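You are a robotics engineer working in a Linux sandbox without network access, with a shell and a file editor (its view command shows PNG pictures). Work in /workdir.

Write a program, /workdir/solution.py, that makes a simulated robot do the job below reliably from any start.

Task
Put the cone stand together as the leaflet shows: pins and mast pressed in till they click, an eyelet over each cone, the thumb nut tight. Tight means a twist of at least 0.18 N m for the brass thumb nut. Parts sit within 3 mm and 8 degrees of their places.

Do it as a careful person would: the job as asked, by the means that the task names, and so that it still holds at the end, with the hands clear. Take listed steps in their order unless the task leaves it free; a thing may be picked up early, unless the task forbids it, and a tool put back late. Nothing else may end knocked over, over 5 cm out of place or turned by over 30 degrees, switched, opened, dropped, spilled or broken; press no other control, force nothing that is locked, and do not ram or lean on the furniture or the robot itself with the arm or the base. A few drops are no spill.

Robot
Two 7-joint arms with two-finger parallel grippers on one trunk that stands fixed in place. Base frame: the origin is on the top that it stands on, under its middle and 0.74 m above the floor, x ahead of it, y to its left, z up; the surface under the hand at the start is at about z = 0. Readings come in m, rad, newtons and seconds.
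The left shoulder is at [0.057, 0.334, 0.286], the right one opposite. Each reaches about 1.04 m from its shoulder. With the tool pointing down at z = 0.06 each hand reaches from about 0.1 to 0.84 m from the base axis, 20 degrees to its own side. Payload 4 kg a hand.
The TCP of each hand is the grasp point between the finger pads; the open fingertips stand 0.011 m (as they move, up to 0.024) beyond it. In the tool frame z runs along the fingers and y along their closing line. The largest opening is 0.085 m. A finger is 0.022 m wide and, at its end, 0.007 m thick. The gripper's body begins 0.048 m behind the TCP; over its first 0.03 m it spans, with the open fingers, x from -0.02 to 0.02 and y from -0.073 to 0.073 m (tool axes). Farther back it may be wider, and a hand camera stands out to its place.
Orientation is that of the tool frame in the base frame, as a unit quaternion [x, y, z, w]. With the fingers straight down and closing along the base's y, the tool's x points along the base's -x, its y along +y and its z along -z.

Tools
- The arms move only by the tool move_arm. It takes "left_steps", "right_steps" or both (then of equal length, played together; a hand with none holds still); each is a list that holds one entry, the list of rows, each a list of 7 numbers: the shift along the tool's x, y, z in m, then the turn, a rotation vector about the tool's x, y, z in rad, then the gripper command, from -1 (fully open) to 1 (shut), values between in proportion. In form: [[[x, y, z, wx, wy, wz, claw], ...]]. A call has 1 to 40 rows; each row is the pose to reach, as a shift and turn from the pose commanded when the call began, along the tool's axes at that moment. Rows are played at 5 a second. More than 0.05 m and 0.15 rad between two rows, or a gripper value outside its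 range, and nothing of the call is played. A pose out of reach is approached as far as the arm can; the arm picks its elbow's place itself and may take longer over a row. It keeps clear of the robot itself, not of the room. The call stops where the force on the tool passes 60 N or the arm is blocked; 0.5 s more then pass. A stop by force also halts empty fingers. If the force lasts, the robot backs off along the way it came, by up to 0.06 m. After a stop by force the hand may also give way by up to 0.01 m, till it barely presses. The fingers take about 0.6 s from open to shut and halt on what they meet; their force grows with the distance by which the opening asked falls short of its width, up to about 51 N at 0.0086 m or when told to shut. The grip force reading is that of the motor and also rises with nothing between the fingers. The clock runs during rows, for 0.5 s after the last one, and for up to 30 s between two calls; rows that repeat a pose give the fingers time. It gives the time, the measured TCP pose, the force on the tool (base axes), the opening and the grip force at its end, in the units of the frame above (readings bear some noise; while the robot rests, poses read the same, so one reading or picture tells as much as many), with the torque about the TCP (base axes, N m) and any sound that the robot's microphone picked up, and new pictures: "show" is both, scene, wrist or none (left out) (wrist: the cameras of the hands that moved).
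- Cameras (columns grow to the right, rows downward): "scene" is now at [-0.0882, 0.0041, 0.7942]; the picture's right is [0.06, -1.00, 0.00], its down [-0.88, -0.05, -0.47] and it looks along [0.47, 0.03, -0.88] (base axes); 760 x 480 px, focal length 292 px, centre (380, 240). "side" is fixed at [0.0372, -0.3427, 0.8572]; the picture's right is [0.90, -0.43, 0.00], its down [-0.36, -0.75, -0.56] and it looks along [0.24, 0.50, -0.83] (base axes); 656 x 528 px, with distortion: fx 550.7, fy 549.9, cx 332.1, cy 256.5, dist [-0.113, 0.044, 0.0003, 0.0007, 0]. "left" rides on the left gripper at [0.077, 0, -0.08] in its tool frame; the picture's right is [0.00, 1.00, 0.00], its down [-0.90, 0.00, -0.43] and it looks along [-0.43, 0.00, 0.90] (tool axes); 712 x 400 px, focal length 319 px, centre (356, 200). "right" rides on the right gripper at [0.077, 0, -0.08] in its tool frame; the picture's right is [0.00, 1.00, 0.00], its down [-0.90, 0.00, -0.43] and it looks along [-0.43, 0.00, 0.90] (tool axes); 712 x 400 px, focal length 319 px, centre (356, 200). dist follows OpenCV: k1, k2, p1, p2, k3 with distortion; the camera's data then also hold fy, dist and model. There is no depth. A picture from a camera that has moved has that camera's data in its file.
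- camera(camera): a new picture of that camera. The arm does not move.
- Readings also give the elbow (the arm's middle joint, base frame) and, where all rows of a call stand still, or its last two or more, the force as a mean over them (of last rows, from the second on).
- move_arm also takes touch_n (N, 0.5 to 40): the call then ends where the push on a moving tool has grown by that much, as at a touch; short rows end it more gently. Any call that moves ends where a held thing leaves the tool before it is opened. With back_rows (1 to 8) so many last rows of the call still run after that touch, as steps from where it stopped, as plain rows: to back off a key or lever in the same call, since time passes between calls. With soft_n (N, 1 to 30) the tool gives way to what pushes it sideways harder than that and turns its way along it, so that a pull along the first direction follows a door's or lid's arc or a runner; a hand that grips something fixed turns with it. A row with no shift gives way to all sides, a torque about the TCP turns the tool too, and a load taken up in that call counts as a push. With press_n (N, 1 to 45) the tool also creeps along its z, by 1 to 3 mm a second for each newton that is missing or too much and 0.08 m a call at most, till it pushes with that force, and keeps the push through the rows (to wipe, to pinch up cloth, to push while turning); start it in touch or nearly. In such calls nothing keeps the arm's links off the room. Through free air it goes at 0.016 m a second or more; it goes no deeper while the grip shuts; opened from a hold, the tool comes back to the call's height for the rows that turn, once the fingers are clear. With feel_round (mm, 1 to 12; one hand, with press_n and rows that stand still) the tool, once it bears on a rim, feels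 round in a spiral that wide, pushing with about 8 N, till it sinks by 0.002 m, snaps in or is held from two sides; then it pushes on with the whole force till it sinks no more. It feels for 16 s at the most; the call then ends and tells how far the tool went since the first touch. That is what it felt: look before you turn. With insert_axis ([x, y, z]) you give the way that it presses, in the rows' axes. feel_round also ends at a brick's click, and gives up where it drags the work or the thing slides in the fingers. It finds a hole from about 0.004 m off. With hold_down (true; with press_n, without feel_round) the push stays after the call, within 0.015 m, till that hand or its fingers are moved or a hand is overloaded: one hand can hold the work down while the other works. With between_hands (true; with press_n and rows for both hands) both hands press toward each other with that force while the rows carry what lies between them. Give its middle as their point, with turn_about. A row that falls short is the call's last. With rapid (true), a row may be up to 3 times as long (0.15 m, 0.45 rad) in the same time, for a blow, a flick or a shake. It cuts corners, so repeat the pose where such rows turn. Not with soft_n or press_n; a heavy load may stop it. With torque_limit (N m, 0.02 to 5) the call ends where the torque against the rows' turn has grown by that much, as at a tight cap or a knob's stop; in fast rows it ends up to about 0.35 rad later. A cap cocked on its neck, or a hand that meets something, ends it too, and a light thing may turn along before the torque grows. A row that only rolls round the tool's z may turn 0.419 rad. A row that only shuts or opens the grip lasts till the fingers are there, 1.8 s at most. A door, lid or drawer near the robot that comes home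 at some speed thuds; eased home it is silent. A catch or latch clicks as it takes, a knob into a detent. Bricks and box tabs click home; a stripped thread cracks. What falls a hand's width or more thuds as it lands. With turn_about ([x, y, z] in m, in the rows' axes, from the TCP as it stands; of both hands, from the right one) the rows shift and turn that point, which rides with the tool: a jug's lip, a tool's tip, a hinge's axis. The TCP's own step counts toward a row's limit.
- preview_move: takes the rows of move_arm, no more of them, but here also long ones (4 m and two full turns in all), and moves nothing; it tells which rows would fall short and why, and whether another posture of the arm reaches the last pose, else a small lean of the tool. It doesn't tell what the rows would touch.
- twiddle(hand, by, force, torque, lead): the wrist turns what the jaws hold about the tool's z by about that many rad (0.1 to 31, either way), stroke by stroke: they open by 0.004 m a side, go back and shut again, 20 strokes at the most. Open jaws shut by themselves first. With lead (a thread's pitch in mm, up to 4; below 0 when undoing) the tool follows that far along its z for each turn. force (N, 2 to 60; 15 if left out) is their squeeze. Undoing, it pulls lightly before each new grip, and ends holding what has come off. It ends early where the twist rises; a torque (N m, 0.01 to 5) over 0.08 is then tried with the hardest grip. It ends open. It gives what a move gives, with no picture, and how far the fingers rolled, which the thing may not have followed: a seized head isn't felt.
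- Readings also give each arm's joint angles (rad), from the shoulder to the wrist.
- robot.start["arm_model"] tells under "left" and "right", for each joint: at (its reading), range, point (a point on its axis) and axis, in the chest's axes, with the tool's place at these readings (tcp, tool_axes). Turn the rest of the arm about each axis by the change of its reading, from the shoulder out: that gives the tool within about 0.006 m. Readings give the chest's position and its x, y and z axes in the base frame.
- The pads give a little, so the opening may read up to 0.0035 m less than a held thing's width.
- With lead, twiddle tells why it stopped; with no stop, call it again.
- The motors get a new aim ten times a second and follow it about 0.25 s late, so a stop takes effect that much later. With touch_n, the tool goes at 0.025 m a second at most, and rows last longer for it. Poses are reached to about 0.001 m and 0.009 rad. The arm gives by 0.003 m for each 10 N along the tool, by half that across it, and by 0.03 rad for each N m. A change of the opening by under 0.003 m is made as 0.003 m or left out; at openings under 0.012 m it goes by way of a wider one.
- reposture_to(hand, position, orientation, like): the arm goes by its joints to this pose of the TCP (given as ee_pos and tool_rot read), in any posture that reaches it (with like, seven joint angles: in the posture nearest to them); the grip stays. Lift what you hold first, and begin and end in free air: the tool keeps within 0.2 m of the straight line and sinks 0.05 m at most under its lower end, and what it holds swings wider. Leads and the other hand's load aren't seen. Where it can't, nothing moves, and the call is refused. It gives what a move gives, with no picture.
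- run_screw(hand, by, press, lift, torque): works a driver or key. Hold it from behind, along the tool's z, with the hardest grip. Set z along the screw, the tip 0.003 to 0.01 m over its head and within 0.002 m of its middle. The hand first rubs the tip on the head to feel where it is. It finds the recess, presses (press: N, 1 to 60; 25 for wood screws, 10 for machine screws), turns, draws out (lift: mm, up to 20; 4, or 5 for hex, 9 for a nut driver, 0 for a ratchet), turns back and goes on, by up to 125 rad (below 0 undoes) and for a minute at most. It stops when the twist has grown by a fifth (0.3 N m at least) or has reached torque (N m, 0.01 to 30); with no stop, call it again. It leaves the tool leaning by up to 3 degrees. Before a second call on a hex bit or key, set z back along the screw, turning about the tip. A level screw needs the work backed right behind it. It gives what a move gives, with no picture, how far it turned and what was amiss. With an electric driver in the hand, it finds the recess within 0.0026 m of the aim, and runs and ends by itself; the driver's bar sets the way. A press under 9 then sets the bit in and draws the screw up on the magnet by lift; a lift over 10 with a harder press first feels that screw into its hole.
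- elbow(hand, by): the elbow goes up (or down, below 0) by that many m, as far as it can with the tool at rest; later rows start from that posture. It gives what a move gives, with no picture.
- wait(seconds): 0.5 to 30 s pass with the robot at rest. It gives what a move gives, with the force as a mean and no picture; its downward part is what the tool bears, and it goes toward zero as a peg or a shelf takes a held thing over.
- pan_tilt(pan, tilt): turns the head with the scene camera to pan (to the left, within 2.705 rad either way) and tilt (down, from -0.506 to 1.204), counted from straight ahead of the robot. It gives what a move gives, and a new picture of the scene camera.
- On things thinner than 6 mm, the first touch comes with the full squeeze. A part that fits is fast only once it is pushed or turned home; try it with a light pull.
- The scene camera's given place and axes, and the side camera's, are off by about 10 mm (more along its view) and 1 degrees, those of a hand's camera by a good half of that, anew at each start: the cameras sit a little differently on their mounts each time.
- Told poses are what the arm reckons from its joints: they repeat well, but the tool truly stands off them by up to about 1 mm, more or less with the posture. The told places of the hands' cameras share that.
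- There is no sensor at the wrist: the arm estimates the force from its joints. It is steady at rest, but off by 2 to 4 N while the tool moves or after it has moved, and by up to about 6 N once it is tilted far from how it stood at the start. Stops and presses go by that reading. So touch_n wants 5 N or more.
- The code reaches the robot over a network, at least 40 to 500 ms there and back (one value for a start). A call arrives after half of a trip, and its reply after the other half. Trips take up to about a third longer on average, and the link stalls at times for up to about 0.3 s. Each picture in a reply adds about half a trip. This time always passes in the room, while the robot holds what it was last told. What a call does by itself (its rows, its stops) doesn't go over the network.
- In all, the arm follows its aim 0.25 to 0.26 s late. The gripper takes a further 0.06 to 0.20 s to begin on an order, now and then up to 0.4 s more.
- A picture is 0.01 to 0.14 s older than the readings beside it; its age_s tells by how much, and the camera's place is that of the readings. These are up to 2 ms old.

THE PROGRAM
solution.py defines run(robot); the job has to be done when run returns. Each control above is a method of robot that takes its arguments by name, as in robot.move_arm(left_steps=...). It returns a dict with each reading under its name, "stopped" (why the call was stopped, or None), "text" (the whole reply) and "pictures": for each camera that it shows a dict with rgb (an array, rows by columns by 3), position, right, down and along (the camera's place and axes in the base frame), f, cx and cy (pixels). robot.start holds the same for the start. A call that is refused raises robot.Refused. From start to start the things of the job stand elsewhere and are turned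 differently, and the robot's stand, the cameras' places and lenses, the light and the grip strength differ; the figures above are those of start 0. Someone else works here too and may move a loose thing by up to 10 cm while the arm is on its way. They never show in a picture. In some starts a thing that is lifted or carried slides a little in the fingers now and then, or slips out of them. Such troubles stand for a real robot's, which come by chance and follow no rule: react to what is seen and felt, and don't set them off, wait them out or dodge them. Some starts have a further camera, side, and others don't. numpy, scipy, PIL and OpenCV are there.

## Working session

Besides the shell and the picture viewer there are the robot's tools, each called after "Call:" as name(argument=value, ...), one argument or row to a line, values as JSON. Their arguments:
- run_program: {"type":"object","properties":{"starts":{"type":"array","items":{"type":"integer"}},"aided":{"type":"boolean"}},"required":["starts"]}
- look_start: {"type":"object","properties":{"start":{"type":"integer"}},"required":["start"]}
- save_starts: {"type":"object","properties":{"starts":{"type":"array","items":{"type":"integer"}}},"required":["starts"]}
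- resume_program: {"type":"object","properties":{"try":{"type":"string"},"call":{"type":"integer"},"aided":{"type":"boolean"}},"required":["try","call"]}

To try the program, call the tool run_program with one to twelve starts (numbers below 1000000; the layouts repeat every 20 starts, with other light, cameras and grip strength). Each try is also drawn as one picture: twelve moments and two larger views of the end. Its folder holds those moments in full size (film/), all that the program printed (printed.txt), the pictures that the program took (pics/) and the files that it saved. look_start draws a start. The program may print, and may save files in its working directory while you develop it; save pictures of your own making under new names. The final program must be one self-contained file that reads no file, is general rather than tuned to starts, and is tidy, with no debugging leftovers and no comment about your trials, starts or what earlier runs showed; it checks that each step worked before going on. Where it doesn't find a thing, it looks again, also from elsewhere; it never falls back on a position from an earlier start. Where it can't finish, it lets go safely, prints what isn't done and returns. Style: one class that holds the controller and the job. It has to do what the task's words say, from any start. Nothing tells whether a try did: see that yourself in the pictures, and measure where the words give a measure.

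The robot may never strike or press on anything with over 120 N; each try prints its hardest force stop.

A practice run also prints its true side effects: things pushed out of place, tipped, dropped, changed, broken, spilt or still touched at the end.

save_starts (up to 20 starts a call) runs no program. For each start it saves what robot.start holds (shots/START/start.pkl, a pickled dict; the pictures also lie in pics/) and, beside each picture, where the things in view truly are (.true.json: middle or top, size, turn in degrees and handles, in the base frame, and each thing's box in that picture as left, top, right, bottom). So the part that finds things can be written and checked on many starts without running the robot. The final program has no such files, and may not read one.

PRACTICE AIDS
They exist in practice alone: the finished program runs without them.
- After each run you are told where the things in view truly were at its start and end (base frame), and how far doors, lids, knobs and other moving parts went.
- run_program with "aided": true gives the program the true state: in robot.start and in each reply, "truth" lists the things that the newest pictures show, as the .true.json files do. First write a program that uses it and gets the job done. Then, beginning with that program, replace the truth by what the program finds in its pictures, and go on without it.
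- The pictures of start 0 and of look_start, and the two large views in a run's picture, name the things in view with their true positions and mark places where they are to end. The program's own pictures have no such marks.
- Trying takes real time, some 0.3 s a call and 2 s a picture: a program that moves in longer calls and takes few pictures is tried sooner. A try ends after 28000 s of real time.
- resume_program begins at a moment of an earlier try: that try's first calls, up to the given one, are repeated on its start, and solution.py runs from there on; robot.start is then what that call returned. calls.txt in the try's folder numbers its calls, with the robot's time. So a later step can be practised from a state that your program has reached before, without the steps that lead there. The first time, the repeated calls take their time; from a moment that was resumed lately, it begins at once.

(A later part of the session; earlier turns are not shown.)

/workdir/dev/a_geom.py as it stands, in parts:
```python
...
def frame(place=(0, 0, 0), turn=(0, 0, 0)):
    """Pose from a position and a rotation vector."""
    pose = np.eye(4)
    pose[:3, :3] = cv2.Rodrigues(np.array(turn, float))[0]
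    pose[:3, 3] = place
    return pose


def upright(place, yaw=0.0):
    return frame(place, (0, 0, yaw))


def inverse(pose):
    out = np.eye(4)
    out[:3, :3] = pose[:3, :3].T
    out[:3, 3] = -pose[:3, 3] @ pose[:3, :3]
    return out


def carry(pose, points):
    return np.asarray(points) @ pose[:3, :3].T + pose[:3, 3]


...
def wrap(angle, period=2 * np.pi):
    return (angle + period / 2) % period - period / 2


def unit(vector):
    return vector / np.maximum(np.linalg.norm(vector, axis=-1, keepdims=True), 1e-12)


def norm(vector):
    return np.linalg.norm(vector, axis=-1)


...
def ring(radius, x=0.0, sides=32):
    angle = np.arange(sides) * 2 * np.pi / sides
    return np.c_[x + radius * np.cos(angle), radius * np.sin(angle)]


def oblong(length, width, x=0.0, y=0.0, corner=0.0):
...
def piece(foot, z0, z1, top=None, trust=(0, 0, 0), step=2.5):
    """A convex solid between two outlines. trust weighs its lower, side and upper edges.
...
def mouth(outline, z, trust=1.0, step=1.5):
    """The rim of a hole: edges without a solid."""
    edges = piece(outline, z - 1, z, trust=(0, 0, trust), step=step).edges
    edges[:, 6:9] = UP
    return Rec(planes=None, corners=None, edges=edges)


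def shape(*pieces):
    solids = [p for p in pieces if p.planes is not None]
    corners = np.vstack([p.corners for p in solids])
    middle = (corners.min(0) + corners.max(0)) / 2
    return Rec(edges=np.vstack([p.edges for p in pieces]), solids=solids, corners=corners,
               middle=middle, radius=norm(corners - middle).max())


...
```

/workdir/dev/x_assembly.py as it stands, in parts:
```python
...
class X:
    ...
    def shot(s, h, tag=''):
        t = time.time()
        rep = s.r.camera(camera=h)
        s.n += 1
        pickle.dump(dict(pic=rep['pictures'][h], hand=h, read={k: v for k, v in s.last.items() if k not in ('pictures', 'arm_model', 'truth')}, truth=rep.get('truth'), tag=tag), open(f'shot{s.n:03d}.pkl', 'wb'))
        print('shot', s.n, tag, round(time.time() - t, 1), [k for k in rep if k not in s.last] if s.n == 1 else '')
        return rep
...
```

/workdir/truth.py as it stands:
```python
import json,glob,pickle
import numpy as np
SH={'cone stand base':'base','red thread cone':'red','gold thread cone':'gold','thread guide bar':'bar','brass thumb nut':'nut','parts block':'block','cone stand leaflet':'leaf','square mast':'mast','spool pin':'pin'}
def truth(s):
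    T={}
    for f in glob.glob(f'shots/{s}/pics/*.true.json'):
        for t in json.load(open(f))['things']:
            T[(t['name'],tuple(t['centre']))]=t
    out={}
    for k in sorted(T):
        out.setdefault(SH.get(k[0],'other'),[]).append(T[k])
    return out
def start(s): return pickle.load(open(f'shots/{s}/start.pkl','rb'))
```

View /workdir/v/a.png

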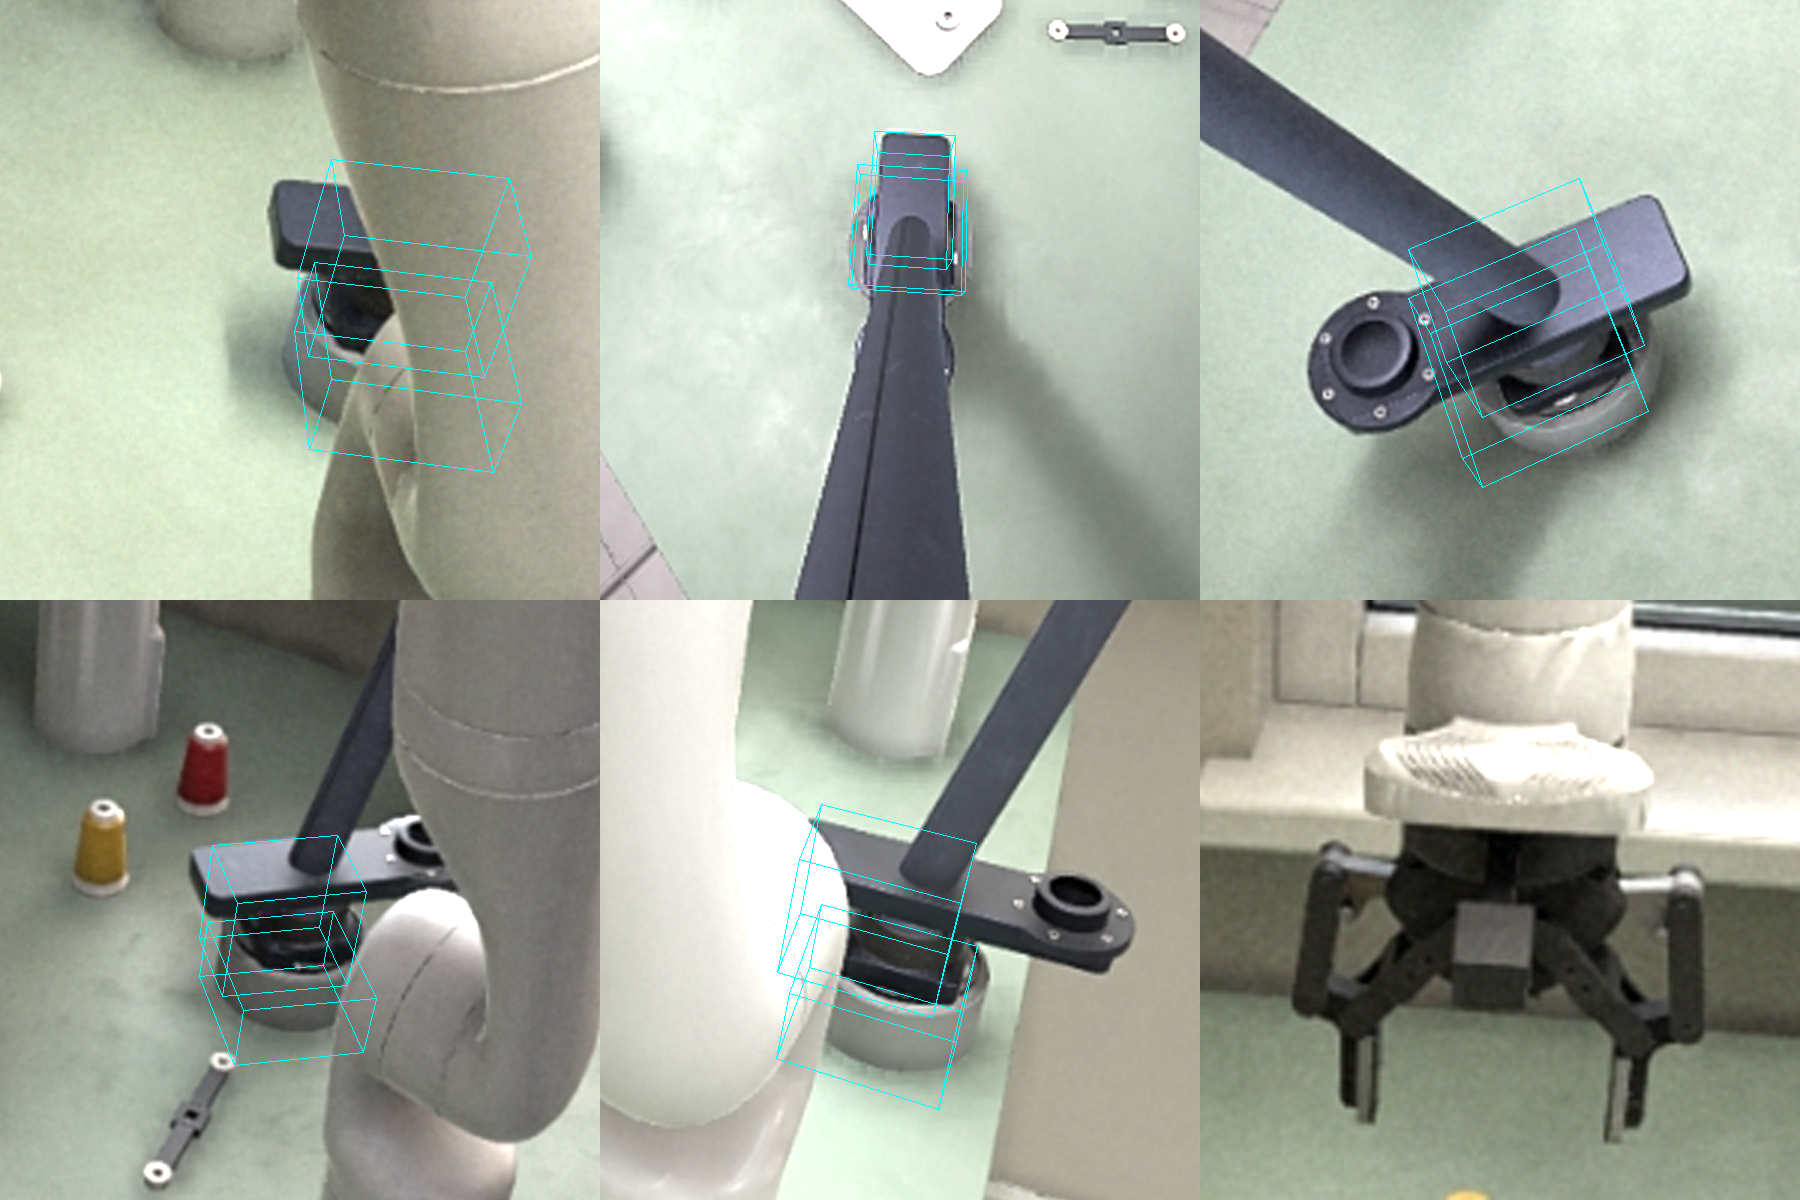

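```bash
cd /workdir; grep -n "^press\|heard\|^right to.*touch\|stopped" runs/005_start3/printed.txt | cut -c1-220 | head -50; for r in 006 007; do echo == $r; cut -c1-200 runs/${r}_start3/printed.txt | grep -v "^   >> *$" | head -40; done
```

```text
30:right to [0.2441 0.0771 0.045 ] err [ 0.1  0.4 13.5] [ 0.02  0.11 -0.2 ] q [1.168, 0.658, 0.038, 1.836, -0.042, 0.649, 1.669] w 0.008 42.5 F [1.2, 1.8, -2.2] [-0.06, 0.07, 0.0] stopped in row 8 (right hand): the force
31:   >> right joints allow a turn about the tool's z of: [4.363, -2.443] | stopped in row 8 (right hand): the force on the tool changed by as much as was asked; the commanded pose now lies on the row's line, as far alon
33:press 10 {} [0.2443, 0.0773, 0.0573] [-0.2, -0.6, 9.3] [-0.14, 0.12, 0.0] 0.008 None 39.6
35:press 15 {} [0.2443, 0.0773, 0.057] [-1.0, -2.0, 15.0] [-0.23, 0.12, -0.01] 0.008 None 41.3
37:press 20 {} [0.2442, 0.0773, 0.0528] [-1.4, -2.7, 17.9] [-0.35, -0.05, 0.08] 0.008 None 43.0
38:   >> right joints allow a turn about the tool's z of: [4.363, -2.443] | heard: snap
39:press 30 {} [0.2441, 0.0773, 0.0528] [-2.8, -6.4, 30.6] [-0.44, -0.05, 0.08] 0.008 None 44.8
41:press 40 {} [0.244, 0.0775, 0.0503] [-4.0, -9.1, 41.5] [-0.54, 0.07, 0.07] 0.008 None 46.5
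64:press 40 {} [0.3465, 0.0377, 0.0525] [-5.1, -6.5, 28.5] [-0.09, -0.01, 0.08] 0.008 None 70.2
65:   >> right joints allow a turn about the tool's z of: [5.934, -2.094] | heard: snap
66:press 40 {} [0.3464, 0.0377, 0.0504] [-6.8, -8.9, 40.5] [-0.19, 0.21, 0.13] 0.008 None 71.9
87:right to [0.2441 0.0771 0.06  ] err [ 0.6 -0.6 12.2] [-0.02 -0.11  0.  ] q [1.124, 0.634, -0.026, 1.826, 0.023, 0.686, 1.618] w 0.034 43.1 F [0.4, -1.1, 1.3] [-0.1, 0.04, 0.21] stopped in row 18 (right hand): the forc
88:   >> right joints allow a turn about the tool's z of: [4.538, -2.443] | stopped in row 18 (right hand): the force on the tool changed by as much as was asked; the commanded pose now lies on the row's line, as far alo
108:right to [0.3467 0.0377 0.06  ] err [-0.  -0.9 11.1] [-0.11  0.02 -0.  ] q [0.902, 0.665, -0.007, 1.756, 0.014, 0.724, 1.854] w 0.0344 41.8 F [1.3, 0.9, 0.6] [-0.31, 0.2, 0.16] stopped in row 19 (right hand): the for
109:   >> right joints allow a turn about the tool's z of: [5.934, -2.094] | stopped in row 19 (right hand): the force on the tool changed by as much as was asked; the commanded pose now lies on the row's line, as far al
133:press 6 {} [0.2957, 0.0571, 0.1804] [0.5, -1.0, -1.2] [-0.17, 0.13, 0.12] 0.012 None 143.6
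135:press 6 {} [0.2956, 0.0572, 0.1724] [0.3, -1.3, 4.8] [-0.43, 0.3, 0.19] 0.012 None 145.3
137:press 10 {} [0.2952, 0.0578, 0.1717] [-0.1, -2.2, 10.6] [-0.6, 0.29, 0.19] 0.012 None 147.0
139:press 15 {} [0.295, 0.0581, 0.171] [-0.4, -2.8, 14.1] [-0.7, 0.25, 0.15] 0.012 None 148.8
141:press 20 {} [0.295, 0.0585, 0.1708] [-1.8, -3.0, 20.9] [-0.85, 0.18, 0.18] 0.012 None 150.5
143:press 25 {} [0.2946, 0.0589, 0.1707] [-1.8, -3.7, 24.6] [-0.89, 0.3, 0.14] 0.012 None 152.2
145:press 30 {} [0.2934, 0.0595, 0.1638] [-2.7, -2.8, 18.4] [-0.73, 0.17, 0.09] 0.012 None 153.9
147:press 35 {} [0.2934, 0.0596, 0.1566] [-2.7, -5.0, 31.4] [-0.78, 0.4, 0.16] 0.012 None 155.7
149:press 40 {} [0.2923, 0.0582, 0.1483] [-6.6, -9.9, 38.2] [-0.86, 0.38, -0.04] 0.012 None 157.4
150:   >> right joints allow a turn about the tool's z of: [5.76, -2.269] | heard: snap
151:press 45 {} [0.2923, 0.0583, 0.1483] [-6.9, -11.5, 44.3] [-0.89, 0.43, -0.05] 0.012 None 159.2
174:press 6 {} [0.2951, 0.0573, 0.2167] [2.3, 0.1, 0.9] [-0.13, 0.17, 0.12] 0.0199 None 181.7
176:press 6 {} [0.2951, 0.0574, 0.2142] [1.6, -1.3, 7.4] [-0.18, 0.15, 0.12] 0.0199 None 183.4
178:press 10 {} [0.295, 0.0572, 0.2139] [1.3, -2.6, 11.3] [-0.21, 0.17, 0.12] 0.0199 None 185.1
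199:right to [0.2954 0.0574 0.21  ] err [ 0.2 -0.5 16.6] [0. 0. 0.] q [-1.421, -0.733, -1.817, 1.581, -0.721, 1.395, 0.883] w 0.0249 43.3 F [1.0, -1.2, 1.2] [0.07, 0.13, -0.01] stopped in row 5 (right hand): the force on
200:   >> right joints allow a turn about the tool's z of: [4.189, -2.618] | stopped in row 5 (right hand): the force on the tool changed by as much as was asked; the commanded pose now lies on the row's line, as far alo
257:   >> fingers rolled: 8.308 | strokes: 5 | stopped: the twist at the wrist rose to the torque asked for
283:stopped: the twist at the wrist rose to the torque asked for
285:   >> fingers rolled: 0.017 | strokes: 2 | stopped: the twist at the wrist rose to the torque asked for
311:stopped: the twist at the wrist rose to the torque asked for
== 006
[(0.018, 159.0), (0.186, 159.0), (0.199, 51.0)]
0 q7 -1.052 yaw -230.8 [-0.04, 0.15, -0.03] [1.5, -0.4, 0.1] 43.0 [(0.018, 159.0), (0.186, 159.0), (0.199, 51.0)] []
0 q7 -1.052 yaw -230.8 [-0.04, 0.11, -0.03] [1.4, -0.5, 0.2] 42.5 [(0.018, 159.0), (0.186, 159.0), (0.199, 51.0)] []
0.03 q7 -1.07 yaw -232.0 [-0.08, 0.13, 0.32] [1.4, 0.1, 0.0] 42.7 [(0.018, 159.0), (0.186, 159.0), (0.199, 50.0)] []
0.03 q7 -1.103 yaw -234.0 [-0.15, 0.14, 0.24] [1.4, 0.3, 0.0] 43.0 [(0.018, 159.0), (0.186, 159.0), (0.199, 50.0)] []
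0.03 q7 -1.127 yaw -235.6 [-0.11, 0.14, 0.18] [1.4, 0.2, -0.3] 43.0 [(0.018, 159.0), (0.186, 159.0), (0.199, 49.0)] []
0.03 q7 -1.157 yaw -237.4 [-0.06, 0.14, 0.25] [1.0, 0.1, -0.3] 43.0 [(0.018, 159.0), (0.186, 159.0), (0.199, 49.0)] []
-0.05 q7 -1.122 yaw -235.3 [-0.02, 0.21, -0.15] [0.9, 0.0, -0.6] 43.0 [(0.018, 159.0), (0.186, 159.0), (0.199, 51.0)] []
-0.05 q7 -1.075 yaw -232.3 [-0.16, 0.11, -0.09] [1.2, 0.3, -0.4] 42.8 [(0.018, 159.0), (0.186, 159.0), (0.199, 54.0)] []
-0.05 q7 -1.03 yaw -229.4 [-0.21, 0.21, -0.12] [1.2, 0.3, -0.5] 42.9 [(0.018, 159.0), (0.186, 159.0), (0.199, 57.0)] []
-0.05 q7 -0.986 yaw -226.5 [-0.25, 0.09, -0.11] [0.6, 0.8, -0.3] 43.0 [(0.018, 159.0), (0.186, 159.0), (0.199, 60.0)] []
-0.05 q7 -0.939 yaw -223.6 [-0.16, -0.07, -0.1] [0.2, 0.4, -0.8] 43.0 [(0.018, 159.0), (0.186, 159.0), (0.199, 63.0)] []
-0.05 q7 -0.894 yaw -220.6 [-0.14, 0.07, 0.0] [0.6, 0.4, -1.0] 42.9 [(0.018, 159.0), (0.186, 159.0), (0.199, 66.0)] []
-0.05 q7 -0.848 yaw -217.7 [-0.23, 0.1, -0.01] [0.8, 0.4, -1.5] 43.0 [(0.018, 159.0), (0.186, 159.0), (0.199, 69.0)] []
-0.05 q7 -0.808 yaw -215.0 [-0.1, 0.12, -0.06] [0.9, 0.1, -1.4] 42.4 [(0.018, 159.0), (0.186, 159.0), (0.199, 71.0)] []
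-0.05 q7 -0.764 yaw -212.2 [-0.03, 0.09, -0.06] [1.2, 0.1, -0.7] 42.9 [(0.018, 159.0), (0.186, 159.0), (0.199, 74.0)] []
-0.05 q7 -0.714 yaw -209.1 [-0.01, 0.35, -0.05] [1.4, 0.1, -1.4] 42.5 [(0.018, 159.0), (0.186, 159.0), (0.199, 77.0)] []
-0.05 q7 -0.674 yaw -206.3 [-0.18, 0.22, -0.09] [1.5, 0.6, -1.1] 42.9 [(0.018, 159.0), (0.186, 159.0), (0.199, 80.0)] []
-0.05 q7 -0.627 yaw -203.3 [-0.23, 0.24, -0.13] [1.9, 0.8, -1.0] 42.8 [(0.018, 159.0), (0.186, 159.0), (0.199, 83.0)] []
0.05 q7 -0.668 yaw -206.0 [-0.18, 0.3, -0.02] [2.0, 1.0, -0.9] 43.0 [(0.018, 159.0), (0.186, 159.0), (0.199, 80.0)] []
0.05 q7 -0.714 yaw -209.0 [-0.17, 0.31, 0.07] [2.0, 0.9, -0.5] 42.7 [(0.018, 159.0), (0.186, 159.0), (0.199, 78.0)] []
0.05 q7 -0.756 yaw -211.7 [-0.23, 0.35, 0.01] [2.2, 0.9, -0.6] 43.2 [(0.018, 159.0), (0.186, 159.0), (0.199, 75.0)] []
0.05 q7 -0.799 yaw -214.6 [-0.17, 0.3, 0.09] [1.9, 1.0, -0.1] 43.0 [(0.018, 159.0), (0.186, 159.0), (0.199, 72.0)] []
0.05 q7 -0.846 yaw -217.7 [-0.12, 0.17, 0.19] [1.9, 0.7, -0.1] 42.5 [(0.018, 159.0), (0.186, 159.0), (0.199, 69.0)] []
0.05 q7 -0.89 yaw -220.4 [-0.15, 0.27, 0.17] [2.2, 0.5, 0.2] 42.7 [(0.018, 159.0), (0.186, 159.0), (0.199, 66.0)] []
0.05 q7 -0.93 yaw -223.1 [-0.24, 0.35, 0.06] [2.3, 0.4, 0.3] 42.4 [(0.018, 159.0), (0.186, 159.0), (0.199, 64.0)] []
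0.05 q7 -0.974 yaw -225.9 [-0.12, 0.29, 0.09] [2.4, 0.9, 0.0] 43.1 [(0.018, 159.0), (0.186, 159.0), (0.199, 61.0)] []
0.05 q7 -1.018 yaw -228.7 [-0.24, 0.25, 0.08] [2.4, 0.6, 0.3] 42.7 [(0.018, 159.0), (0.186, 159.0), (0.199, 58.0)] []
0.05 q7 -1.066 yaw -231.8 [-0.18, 0.14, 0.2] [2.2, 1.1, 0.4] 42.7 [(0.018, 159.0), (0.186, 159.0), (0.199, 57.0)] []
0.05 q7 -1.107 yaw -234.4 [-0.16, 0.16, 0.23] [2.6, 0.9, -0.2] 42.4 [(0.018, 159.0), (0.186, 159.0), (0.199, 55.0)] []
0.05 q7 -1.152 yaw -237.2 [-0.3, 0.26, 0.22] [2.0, 1.6, -0.1] 42.9 [(0.018, 159.0), (0.186, 159.0), (0.199, 54.0)] []
0.05 q7 -1.197 yaw -240.2 [-0.25, 0.21, 0.24] [1.9, 1.1, 0.2] 43.5 [(0.018, 159.0), (0.186, 159.0), (0.199, 52.0)] []
0.05 q7 -1.237 yaw -242.8 [-0.13, 0.26, 0.18] [1.8, 1.5, 0.3] 42.7 [(0.018, 159.0), (0.186, 158.0), (0.199, 51.0)] []
0.05 q7 -1.286 yaw -245.8 [-0.06, 0.15, 0.24] [1.8, 1.3, 0.6] 43.0 [(0.018, 159.0), (0.186, 158.0), (0.199, 49.0)] []
0.05 q7 -1.332 yaw -248.7 [-0.09, 0.2, 0.32] [2.0, 1.1, 0.2] 43.1 [(0.018, 159.0), (0.186, 158.0), (0.199, 47.0)] []
0.05 q7 -1.375 yaw -251.3 [-0.15, 0.12, 0.31] [1.6, 1.0, 0.2] 42.8 [(0.018, 159.0), (0.186, 158.0), (0.199, 45.0)] []
0.05 q7 -1.422 yaw -254.5 [-0.01, 0.03, 0.27] [2.3, 3.0, 0.0] 43.0 [(0.018, 158.0), (0.186, 158.0), (0.199, 44.0)] []
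0.05 q7 -1.466 yaw -257.3 [-0.19, 0.11, 0.39] [2.2, 1.2, 0.1] 43.2 [(0.018, 158.0), (0.186, 158.0), (0.199, 44.0)] []
0.05 q7 -1.511 yaw -260.0 [-0.09, 0.08, 0.33] [1.6, 1.1, -0.2] 42.5 [(0.018, 158.0), (0.186, 158.0), (0.199, 43.0)] []
0.05 q7 -1.555 yaw -263.0 [-0.22, 0.11, 0.28] [1.1, 1.2, -0.3] 42.9 [(0.018, 158.0), (0.186, 158.0), (0.199, 43.0)] []
== 007
[159.0, 159.0, 51.0]
0 {} rolled 0.0 -0.03 [] [159.0, 159.0, 51.0] []
-1.2 {} rolled -68.8 0.07 [0.08, 0.08, 0.09, 0.08] [159.0, 159.0, 120.0] []
0.4 {} rolled 22.9 0.09 [0.06, 0.09, 0.07, 0.07] [159.0, 159.0, 97.0] []
0.8 {'torque_limit': 0.15} rolled 42.9 -0.08 [0.0, 0.01, 0.03, 0.04] [159.0, 159.0, 54.0] ['stopped in row 20 (right hand): the torque grew by the amount asked; the commanded pose is']
0 {} rolled -0.5 0.1 [] [159.0, 159.0, 54.0] []
-0.6 {} rolled -34.4 -0.01 [] [159.0, 159.0, 54.0] []
0 {} rolled 0.1 -0.01 [] [159.0, 159.0, 54.0] []
0.8 {'torque_limit': 0.2} rolled 1.2 -0.08 [0.01, 0.06, 0.08, 0.06] [159.0, 159.0, 54.0] ['stopped in row 2 (right hand): the torque grew by the amount asked; the commanded pose is ']
0 {} rolled -0.4 0.1 [] [159.0, 159.0, 54.0] []
-0.6 {} rolled -34.3 0.11 [] [159.0, 159.0, 54.0] []
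0 {} rolled 0.0 0.18 [] [159.0, 159.0, 54.0] []
0.8 {'torque_limit': 0.25} rolled 45.5 0.28 [0.16, 0.13, 0.12, 0.1] [159.0, 159.0, 45.0] []
0 {} rolled 0.2 0.02 [] [159.0, 159.0, 45.0] []
-0.6 {} rolled -34.4 0.07 [] [159.0, 159.0, 45.0] []
0 {} rolled 0.0 0.11 [] [159.0, 159.0, 45.0] []
0.8 {'torque_limit': 0.3} rolled 5.2 -0.08 [-0.04, -0.03, -0.01, 0.0] [159.0, 159.0, 45.0] ['stopped in row 3 (right hand): the torque grew by the amount asked; the commanded pose is ']
0 {} rolled -0.2 0.04 [] [159.0, 159.0, 45.0] []
-0.6 {} rolled -34.4 0.04 [] [159.0, 159.0, 45.0] []
0 {} rolled 0.2 0.05 [] [159.0, 159.0, 45.0] []
0.8 {'torque_limit': 0.35} rolled 2.5 -0.07 [0.15, 0.15, 0.14, 0.15] [159.0, 159.0, 45.0] ['stopped in row 3 (right hand): the torque grew by the amount asked; the commanded pose is ']
0 {} rolled -0.2 0.16 [] [159.0, 159.0, 45.0] []
-0.6 {} rolled -34.2 0.1 [] [159.0, 159.0, 45.0] []
0 {} rolled -0.5 0.08 [] [159.0, 159.0, 45.0] []
0.8 {'torque_limit': 0.4} rolled 45.6 0.23 [0.14, 0.13, 0.11, 0.09] [159.0, 158.0, 42.0] []
0 {} rolled 0.7 0.02 [] [159.0, 158.0, 42.0] []
-0.6 {} rolled -34.5 -0.02 [] [159.0, 158.0, 42.0] []
0 {} rolled -0.1 0.02 [] [159.0, 158.0, 42.0] []
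0.8 {} rolled 45.4 0.33 [0.18, 0.16, 0.15, 0.15] [159.0, 158.0, 41.0] []
0 {} rolled 0.2 0.05 [] [159.0, 158.0, 41.0] []
-0.8 {} rolled -45.9 -0.14 [] [159.0, 158.0, 41.0] []
0 {} rolled 0.4 -0.2 [] [159.0, 158.0, 41.0] []
0 {} rolled 0.0 -0.12 [] [159.0, 158.0, 41.0] []
0.35 [159.0, 158.0, 41.0]
   >> fingers rolled: 0.035 | strokes: 2 | stopped: the twist at the wrist rose to the torque asked for
0.6 [158.0, 158.0, 38.0]
   >> fingers rolled: 3.002 | strokes: 2
```

```bash
cd /workdir; cat > dev/b_parts.py <<'E'


# ---------------------------------------------------------------- the parts, each with its foot at z = 0

BASE = shape(piece(oblong(170, 110, corner=20), 0, 10, trust=(0.3, 0, 1), step=4),
             piece(oblong(24, 24), 10, 35, trust=(0.2, 0.2, 0.5)), mouth(oblong(12.4, 12.4), 35),
             *[piece(ring(11, x), 10, 22, trust=(0.2, 0.2, 0.2)) for x in (-55, 55)],
             *[mouth(ring(4.1, x, 20), 22) for x in (-55, 55)])
BLOCK = shape(piece(oblong(160, 60), 0, 32, trust=(0.5, 0.5, 1), step=3))
PIN = shape(piece(ring(4, sides=16), 0, 11, trust=(1, 1, 0), step=1.5), piece(ring(19, sides=48), 11, 14, trust=(1, 0, 1)),
            piece(ring(4, sides=16), 14, 68, trust=(0, 1, 0)),
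            piece(ring(4, sides=16), 68, 71, ring(2, sides=16), trust=(0, 0.5, 0.5)))
MAST = shape(piece(oblong(12, 12), 0, 170.5, trust=(1, 1, 1)), piece(oblong(7.5, 7.5), 170.5, 178.5, trust=(0, 1, 1), step=1.5),
             piece(ring(3, sides=16), 178.5, 186, trust=(0, 1, 1), step=1.5))
CONE = shape(piece(ring(21), 0, 2, trust=(0.5, 0, 0.5)), piece(ring(19), 5.5, 56, ring(14.5), trust=(1, 1, 0.3)),
             piece(ring(14.5), 56, 59, ring(12)), piece(ring(10), 59, 66, trust=(1, 1, 1)), mouth(ring(4.5), 66))
BAR = shape(piece(oblong(102, 12), 0, 8, trust=(0.5, 0, 1)), piece(oblong(20, 20), 0, 9, trust=(0.5, 0.5, 1)),
            mouth(oblong(8.2, 8.2), 9), *[piece(ring(8, x), 0, 8.5, trust=(0.2, 0.2, 1)) for x in (-55, 55)],
            *[mouth(ring(2.7, x, 16), 8.5) for x in (-55, 55)])
NUT = shape(piece(ring(7), 0, 7), piece(ring(12.5), 7, 16, trust=(0.3, 0.5, 0)),
            piece(ring(12.5), 16, 17, ring(11.7), trust=(0, 0, 1)), mouth(ring(3, sides=16), 17))
LEAFLET = shape(piece(oblong(420, 193), 0, 265, oblong(420, 1, y=56.5), trust=(0.5, 1, 1), step=10))
WALL = shape(piece(oblong(3000, 200, y=195), 0, 1500))
NEIGHBOUR = shape(piece(oblong(800, 193, x=-650), 0, 265, oblong(800, 1, x=-650, y=56.5)))
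TABLE = shape(piece(oblong(4000, 4000), -200, 0))
HEAD_POST = shape(piece(ring(46, sides=12), 0, 90), piece(oblong(190, 52, x=-37), 88, 125),
                  piece(oblong(34, 28, x=-3), 125, 760, oblong(34, 28, x=-150)),
                  piece(oblong(140, 180, x=-120), 740, 880))

# How a part is taken and fitted. sides: how many turns about its axis look alike; width: what the
# fingers close on; opening: theirs on the way; tips: the height of the fingertips on the part;
# entry and seat: the height of its foot where it meets its counterpart and where it ends.
KINDS = {
    "base": Rec(body=BASE, sides=2),
    "block": Rec(body=BLOCK, sides=1),
    "leaflet": Rec(body=LEAFLET, sides=1),
    "pin": Rec(body=PIN, sides=24, width=8 * MM, opening=30 * MM, tips=16 * MM, entry=23 * MM, seat=12 * MM),
    "red": Rec(body=CONE, sides=24, width=34 * MM, opening=64 * MM, tips=20 * MM, entry=83 * MM, seat=26 * MM),
    "gold": Rec(body=CONE, sides=24, width=34 * MM, opening=64 * MM, tips=20 * MM, entry=83 * MM, seat=26 * MM),
    "mast": Rec(body=MAST, sides=4, width=12 * MM, opening=36 * MM, tips=116 * MM, entry=35 * MM, seat=11 * MM),
    "bar": Rec(body=BAR, sides=2, width=20 * MM, opening=42 * MM, tips=1.5 * MM, entry=197 * MM, seat=181.5 * MM),
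    "nut": Rec(body=NUT, sides=24, width=25 * MM, opening=46 * MM, tips=6 * MM, entry=197 * MM, seat=190.5 * MM),
}
# The leaflet's order, with each part's kind and its place along the base.
STEPS = (("first pin", "pin", -55 * MM), ("second pin", "pin", 55 * MM), ("red cone", "red", -55 * MM),
         ("gold cone", "gold", 55 * MM), ("mast", "mast", 0), ("guide bar", "bar", 0), ("thumb nut", "nut", 0))
IN_BLOCK = {"first pin": (-55 * MM, 0, 21 * MM), "second pin": (0, 0, 21 * MM), "mast": (55 * MM, 0, 8 * MM)}
E
cat > dev/c_arm.py <<'E'


# ---------------------------------------------------------------- the arms and the room that they take

HANDS = ("left", "right")
FULL_OPENING = 0.085
UPPER_ARM, FOREARM, WRIST = 0.421, 0.314, 0.309
TOOL_DOWN = np.diag([-1.0, 1.0, -1.0, 1.0])
SWIVELS = np.array([0, 0.4, -0.4, 0.8, -0.8, 1.2, -1.2])
LINK_BALLS, INNER_BALLS = 21, 10


def make_arm(start, hand):
    model, chest, tool = start["arm_model"][hand], np.eye(4), np.eye(4)
    chest[:3, :3], chest[:3, 3] = np.transpose(start["chest axes"]), start["chest position"]
    tool[:3, :3] = Rotation.from_matrix(np.transpose(model["tool_axes"])).as_matrix()
    tool[:3, 3] = model["tcp"]
    return Rec(at=np.array(model["at"]), limits=np.array(model["range"]), tool=chest @ tool,
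               points=carry(chest, [*model["point"], model["tcp"]]),
               axes=unit(np.array(model["axis"]) @ chest[:3, :3].T))


def unfold(arm, joints):
    """For postures (n, 7): the joints' points and axes, and the tool's poses."""
    turn = np.tile(np.eye(3), (len(joints), 1, 1))
    points, axes = [np.tile(arm.points[0], (len(joints), 1))], []
    for i, axis in enumerate(arm.axes):
        axes.append(turn @ axis)
        turn = turn @ Rotation.from_rotvec(axis * (joints[:, i:i + 1] - arm.at[i])).as_matrix()
        points.append(points[-1] + turn @ (arm.points[i + 1] - arm.points[i]))
    tools = np.tile(np.eye(4), (len(joints), 1, 1))
    tools[:, :3, :3], tools[:, :3, 3] = turn @ arm.tool[:3, :3], points[-1]
    return np.stack(points[:7], 1), np.stack(axes, 1), tools


def plain_postures(arm, goals):
    """Rough postures for these tool poses, with the elbow straight above the arm's line."""
    wrist = goals[:, :3, 3] - WRIST * goals[:, :3, 2] - arm.points[1]
    joints = np.zeros((len(goals), 7))
    joints[:, 0] = arm.axes[0, 2] * np.arctan2(wrist[:, 1], wrist[:, 0])
    joints[:, 3] = bend = np.arccos(np.clip(
        (norm(wrist) ** 2 - UPPER_ARM ** 2 - FOREARM ** 2) / (2 * UPPER_ARM * FOREARM), -0.9, 0.98))
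    joints[:, 1] = (np.arctan2(norm(wrist[:, :2]), wrist[:, 2])
                    - np.arctan2(FOREARM * np.sin(bend), UPPER_ARM + FOREARM * np.cos(bend)))
    joints[:, 5] = np.pi - joints[:, 1] - bend
    _, axes, tools = unfold(arm, joints)
    now, wanted = tools[:, :3, 0], goals[:, :3, 0]
    joints[:, 6] = np.arctan2((np.cross(now, wanted) * axes[:, 6]).sum(1), (now * wanted).sum(1))
    return joints


def solve(arm, goals, swivel, guess=None):
    """Postures for these tool poses with the third joint at `swivel`, and which of them can be had."""
    joints = plain_postures(arm, goals) if guess is None else np.tile(guess, (len(goals), 1))
    free = [0, 1, 3, 4, 5, 6]
    for _ in range(16):
        joints[:, 2] += np.clip(swivel - joints[:, 2], -0.15, 0.15)
        points, axes, tools = unfold(arm, joints)
        turn = Rotation.from_matrix(goals[:, :3, :3] @ tools[:, :3, :3].swapaxes(1, 2)).as_rotvec()
        error = np.c_[goals[:, :3, 3] - tools[:, :3, 3], 0.2 * turn]
        slope = np.concatenate([np.cross(axes, tools[:, None, :3, 3] - points), 0.2 * axes], 2)[:, free]
        step = np.linalg.solve(slope @ slope.swapaxes(1, 2) + 1e-4 * np.eye(6), slope @ error[..., None])
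        joints[:, free] += np.clip(step[..., 0], -0.4, 0.4)
    joints = wrap(joints)
    spare = np.array([0.05, 0.05, 0.05, 0.025, 0.05, 0.05, 0.15]) if guess is None else 0
    within = (joints > arm.limits[:, 0] + spare) & (joints < arm.limits[:, 1] - spare)
    return joints, within.all(1) & (norm(error) < MM)


def tip_depth(opening):
    """How far the fingertips stand beyond the TCP."""
    return np.sqrt(0.0571 ** 2 - (opening / 2 - 0.005) ** 2) - 0.0323


def balls(low, high, radius):
    """Spheres (x, y, z, radius) that fill a box given in mm."""
    axes = [np.linspace(a + radius, b - radius, 1 + int(np.ceil((b - a - 2 * radius) / (1.3 * radius) - 0.01)))
            for a, b in zip(low, high)]
    return np.stack(np.meshgrid(*axes, [radius]), -1).reshape(-1, 4) * MM


def hand_balls(opening):
    half, tip = opening / MM / 2, tip_depth(opening) / MM
    finger = np.vstack([balls((-12, half, tip - 40), (12, half + 13, tip), 6.5),
                        balls((-19, half, tip - 66), (19, half + 35, tip - 34), 16)])
    return np.vstack([finger, finger * [1, -1, 1, 1],
                      balls((-20, -66 - half / 5, -105), (20, 66 + half / 5, -48), 20),
                      balls((-40, -40, -180), (40, 40, -70), 40),
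                      balls((35, -48, -152), (80, 48, -114), 19),
                      balls((38, -20, -113), (109, 20, -73), 20),
                      balls((-57, -16, -116), (-37, 16, -74), 10)])


def arm_balls(arm, joints, riders):
    """Spheres round the links, from the foot out, and those that ride on the tool: (n, m, 4)."""
    points, _, tools = unfold(arm, joints)
    line = [points[:, 0] * [1, 1, 0.2], points[:, 1], points[:, 3], points[:, 5], points[:, 6]]
    links = np.stack([a + t * (b - a) for a, b, count in zip(line, line[1:], (4, 8, 6, 3))
                      for t in np.arange(count) / count], 1)
    radii = np.r_[[0.052] * 4, [0.062] * 2, [0.052] * 5, [0.062] * 3, [0.05] * 6, 0.046, riders[:, 3]]
    places = np.concatenate([links, riders[:, :3] @ tools[:, :3, :3].swapaxes(1, 2) + tools[:, None, :3, 3]], 1)
    return np.concatenate([places, np.tile(radii[:, None], (len(joints), 1, 1))], 2)


def gap_to_body(spheres, body, pose, enough=0.08):
    """The least gap between each set of spheres (n, m, 4) and a body."""
    local, radii = carry(inverse(pose), spheres[..., :3]), spheres[..., 3]
    gap = np.full(radii.shape, enough)
    near = norm(local - body.middle) - body.radius - radii < enough
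    for solid in body.solids:
        outside = (local[near] @ solid.planes[:, :3].T - solid.planes[:, 3]).max(1, initial=-np.inf)
        gap[near] = np.minimum(gap[near], outside - radii[near])
    return gap.min(1)


def gap_between(first, second):
    """The least gap between sets of spheres (n, m, 4) and (n or 1, k, 4)."""
    a, b = first[..., :3], second[..., :3]
    squares = (a * a).sum(2)[:, :, None] + (b * b).sum(2)[:, None] - 2 * a @ b.swapaxes(1, 2)
    return (np.sqrt(np.maximum(squares, 0)) - first[:, :, None, 3] - second[:, None, :, 3]).min((1, 2))


def grip_of(kind, tilt=0.0):
    """The tool's pose in the frame of an upright part that it grips, tilted about its closing line."""
    tips = frame((0, 0, kind.tips + 11 * MM * abs(np.sin(tilt))), (0, tilt, 0))
    return tips @ TOOL_DOWN @ frame((0, 0, -tip_depth(kind.width)))


def turns_of(pose, sides):
    return [pose @ upright((0, 0, 0), 2 * np.pi * i / sides) for i in range(sides)]
E
cat > t_arm.py <<'E'
exec(''.join(open(f'dev/{f}.py').read() for f in('a_geom','b_parts','c_arm')))
from truth import *
import time
for s in (0,1,5):
    d=start(s)
    for h in HANDS:
        arm=make_arm(d,h);q=np.array([d[h+'_joint angles']])
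        T=unfold(arm,q)[2][0]
        print(s,h,(T[:3,3]-d[h+'_ee_pos']).round(4),Rotation.from_matrix(T[:3,:3].T@Rotation.from_quat(d[h+'_tool_rot']).as_matrix()).as_rotvec().round(4),q)
G=np.array([upright((.2441,.0771,.0585),np.radians(-21))@TOOL_DOWN]*7)
t=time.time();q,ok=solve(arm,G,SWIVELS);print(q.round(3),ok,time.time()-t)
G=np.tile(G,(100,1,1));t=time.time();q,ok=solve(arm,G,np.tile(SWIVELS,100));print(time.time()-t)
t=time.time();B=arm_balls(arm,q,hand_balls(.03));print(B.shape,time.time()-t)
t=time.time();print(gap_to_body(B,BASE,upright((.2954,.0574,0),np.radians(-21)))[:3],time.time()-t)
t=time.time();print(gap_between(B,B[:1]+[0,.5,0,0])[:3],time.time()-t)
E
python3 t_arm.py; head -c 900 shots/3/pics/000_right.true.json
```

```text
0 left [0.0007 0.0004 0.0006] [-0.0009  0.002   0.0006] [[-0.634  0.363 -0.962  1.642  0.309  1.297  2.759]]
0 right [0.0003 0.0002 0.0002] [ 0.0009 -0.0002 -0.002 ] [[ 0.305  0.407 -0.379  1.396  0.148  1.368  2.452]]
1 left [-0.0002  0.0003 -0.0002] [-0.0006  0.0007  0.001 ] [[-0.604  0.202 -1.019  1.745  0.183  1.293  2.688]]
1 right [0.0002 0.0004 0.0004] [0.0015 0.0012 0.0008] [[ 0.475  0.227 -0.272  1.506  0.061  1.415  2.393]]
5 left [ 0.0004  0.     -0.0001] [ 0.001  -0.0008  0.0013] [[ 0.682  0.52  -0.028  0.974  0.014  1.646  2.435]]
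5 right [-0.      0.     -0.0004] [-0.0011 -0.0002  0.0008] [[ 0.185  0.337  0.819  1.536 -0.248  1.379 -2.485]]
[[ 1.143  0.657  0.     1.837  0.     0.648  1.632]
 [ 1.412  0.679  0.4    1.848 -0.393  0.693  1.989]
 [ 0.877  0.704 -0.4    1.825  0.405  0.694  1.268]
 [ 1.658  0.778  0.8    1.858 -0.746  0.836  2.304]
 [ 0.641  0.83  -0.8    1.816  0.785  0.846  0.941]
 [ 1.845  0.983  1.2    1.864 -1.051  1.105  2.554]
 [ 0.476  1.062 -1.2    1.81   1.116  1.134  0.689]] [ True  True  True  True  True  True  True] 0.004294395446777344
0.03295707702636719
(700, 88, 4) 0.0041005611419677734
[0.01258248 0.01258248 0.01258248] 0.0558629035949707
[0.04362549 0.04362549 0.04362549] 0.10927820205688477
{"time_s": 0.0, "things": [{"name": "cone stand base", "centre": [0.296, 0.057, 0.018], "size": [0.17, 0.11, 0.035], "yaw": 159.0, "tilt": 0, "foot_top_z": [0.0, 0.035], "box": [343, 0, 475, 123]}, {"name": "red thread cone", "centre": [0.383, -0.228, 0.033], "size": [0.042, 0.041, 0.066], "yaw": 2.0, "tilt": 0, "foot_top_z": [0.0, 0.066], "box": [152, 101, 204, 139]}, {"name": "gold thread cone", "centre": [0.268, -0.126, 0.033], "size": [0.042, 0.041, 0.066], "yaw": 73.0, "tilt": 0, "foot_top_z": [0.0, 0.066], "box": [221, 0, 269, 40]}, {"name": "thread guide bar", "centre": [0.372, -0.062, 0.005], "size": [0.126, 0.02, 0.009], "yaw": -168.0, "tilt": 0, "foot_top_z": [0.0, 0.009], "box": [292, 58, 327, 156]}, {"name": "spool pin", "centre": [0.295, 0.246, 0.057], "size": [0.038, 0.038, 0.071], "yaw": 97.0, "tilt": 0, "foot_top_z": [0.021, 0.092], "box": [558, 24, 616, 62]}, {"name": "s
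```

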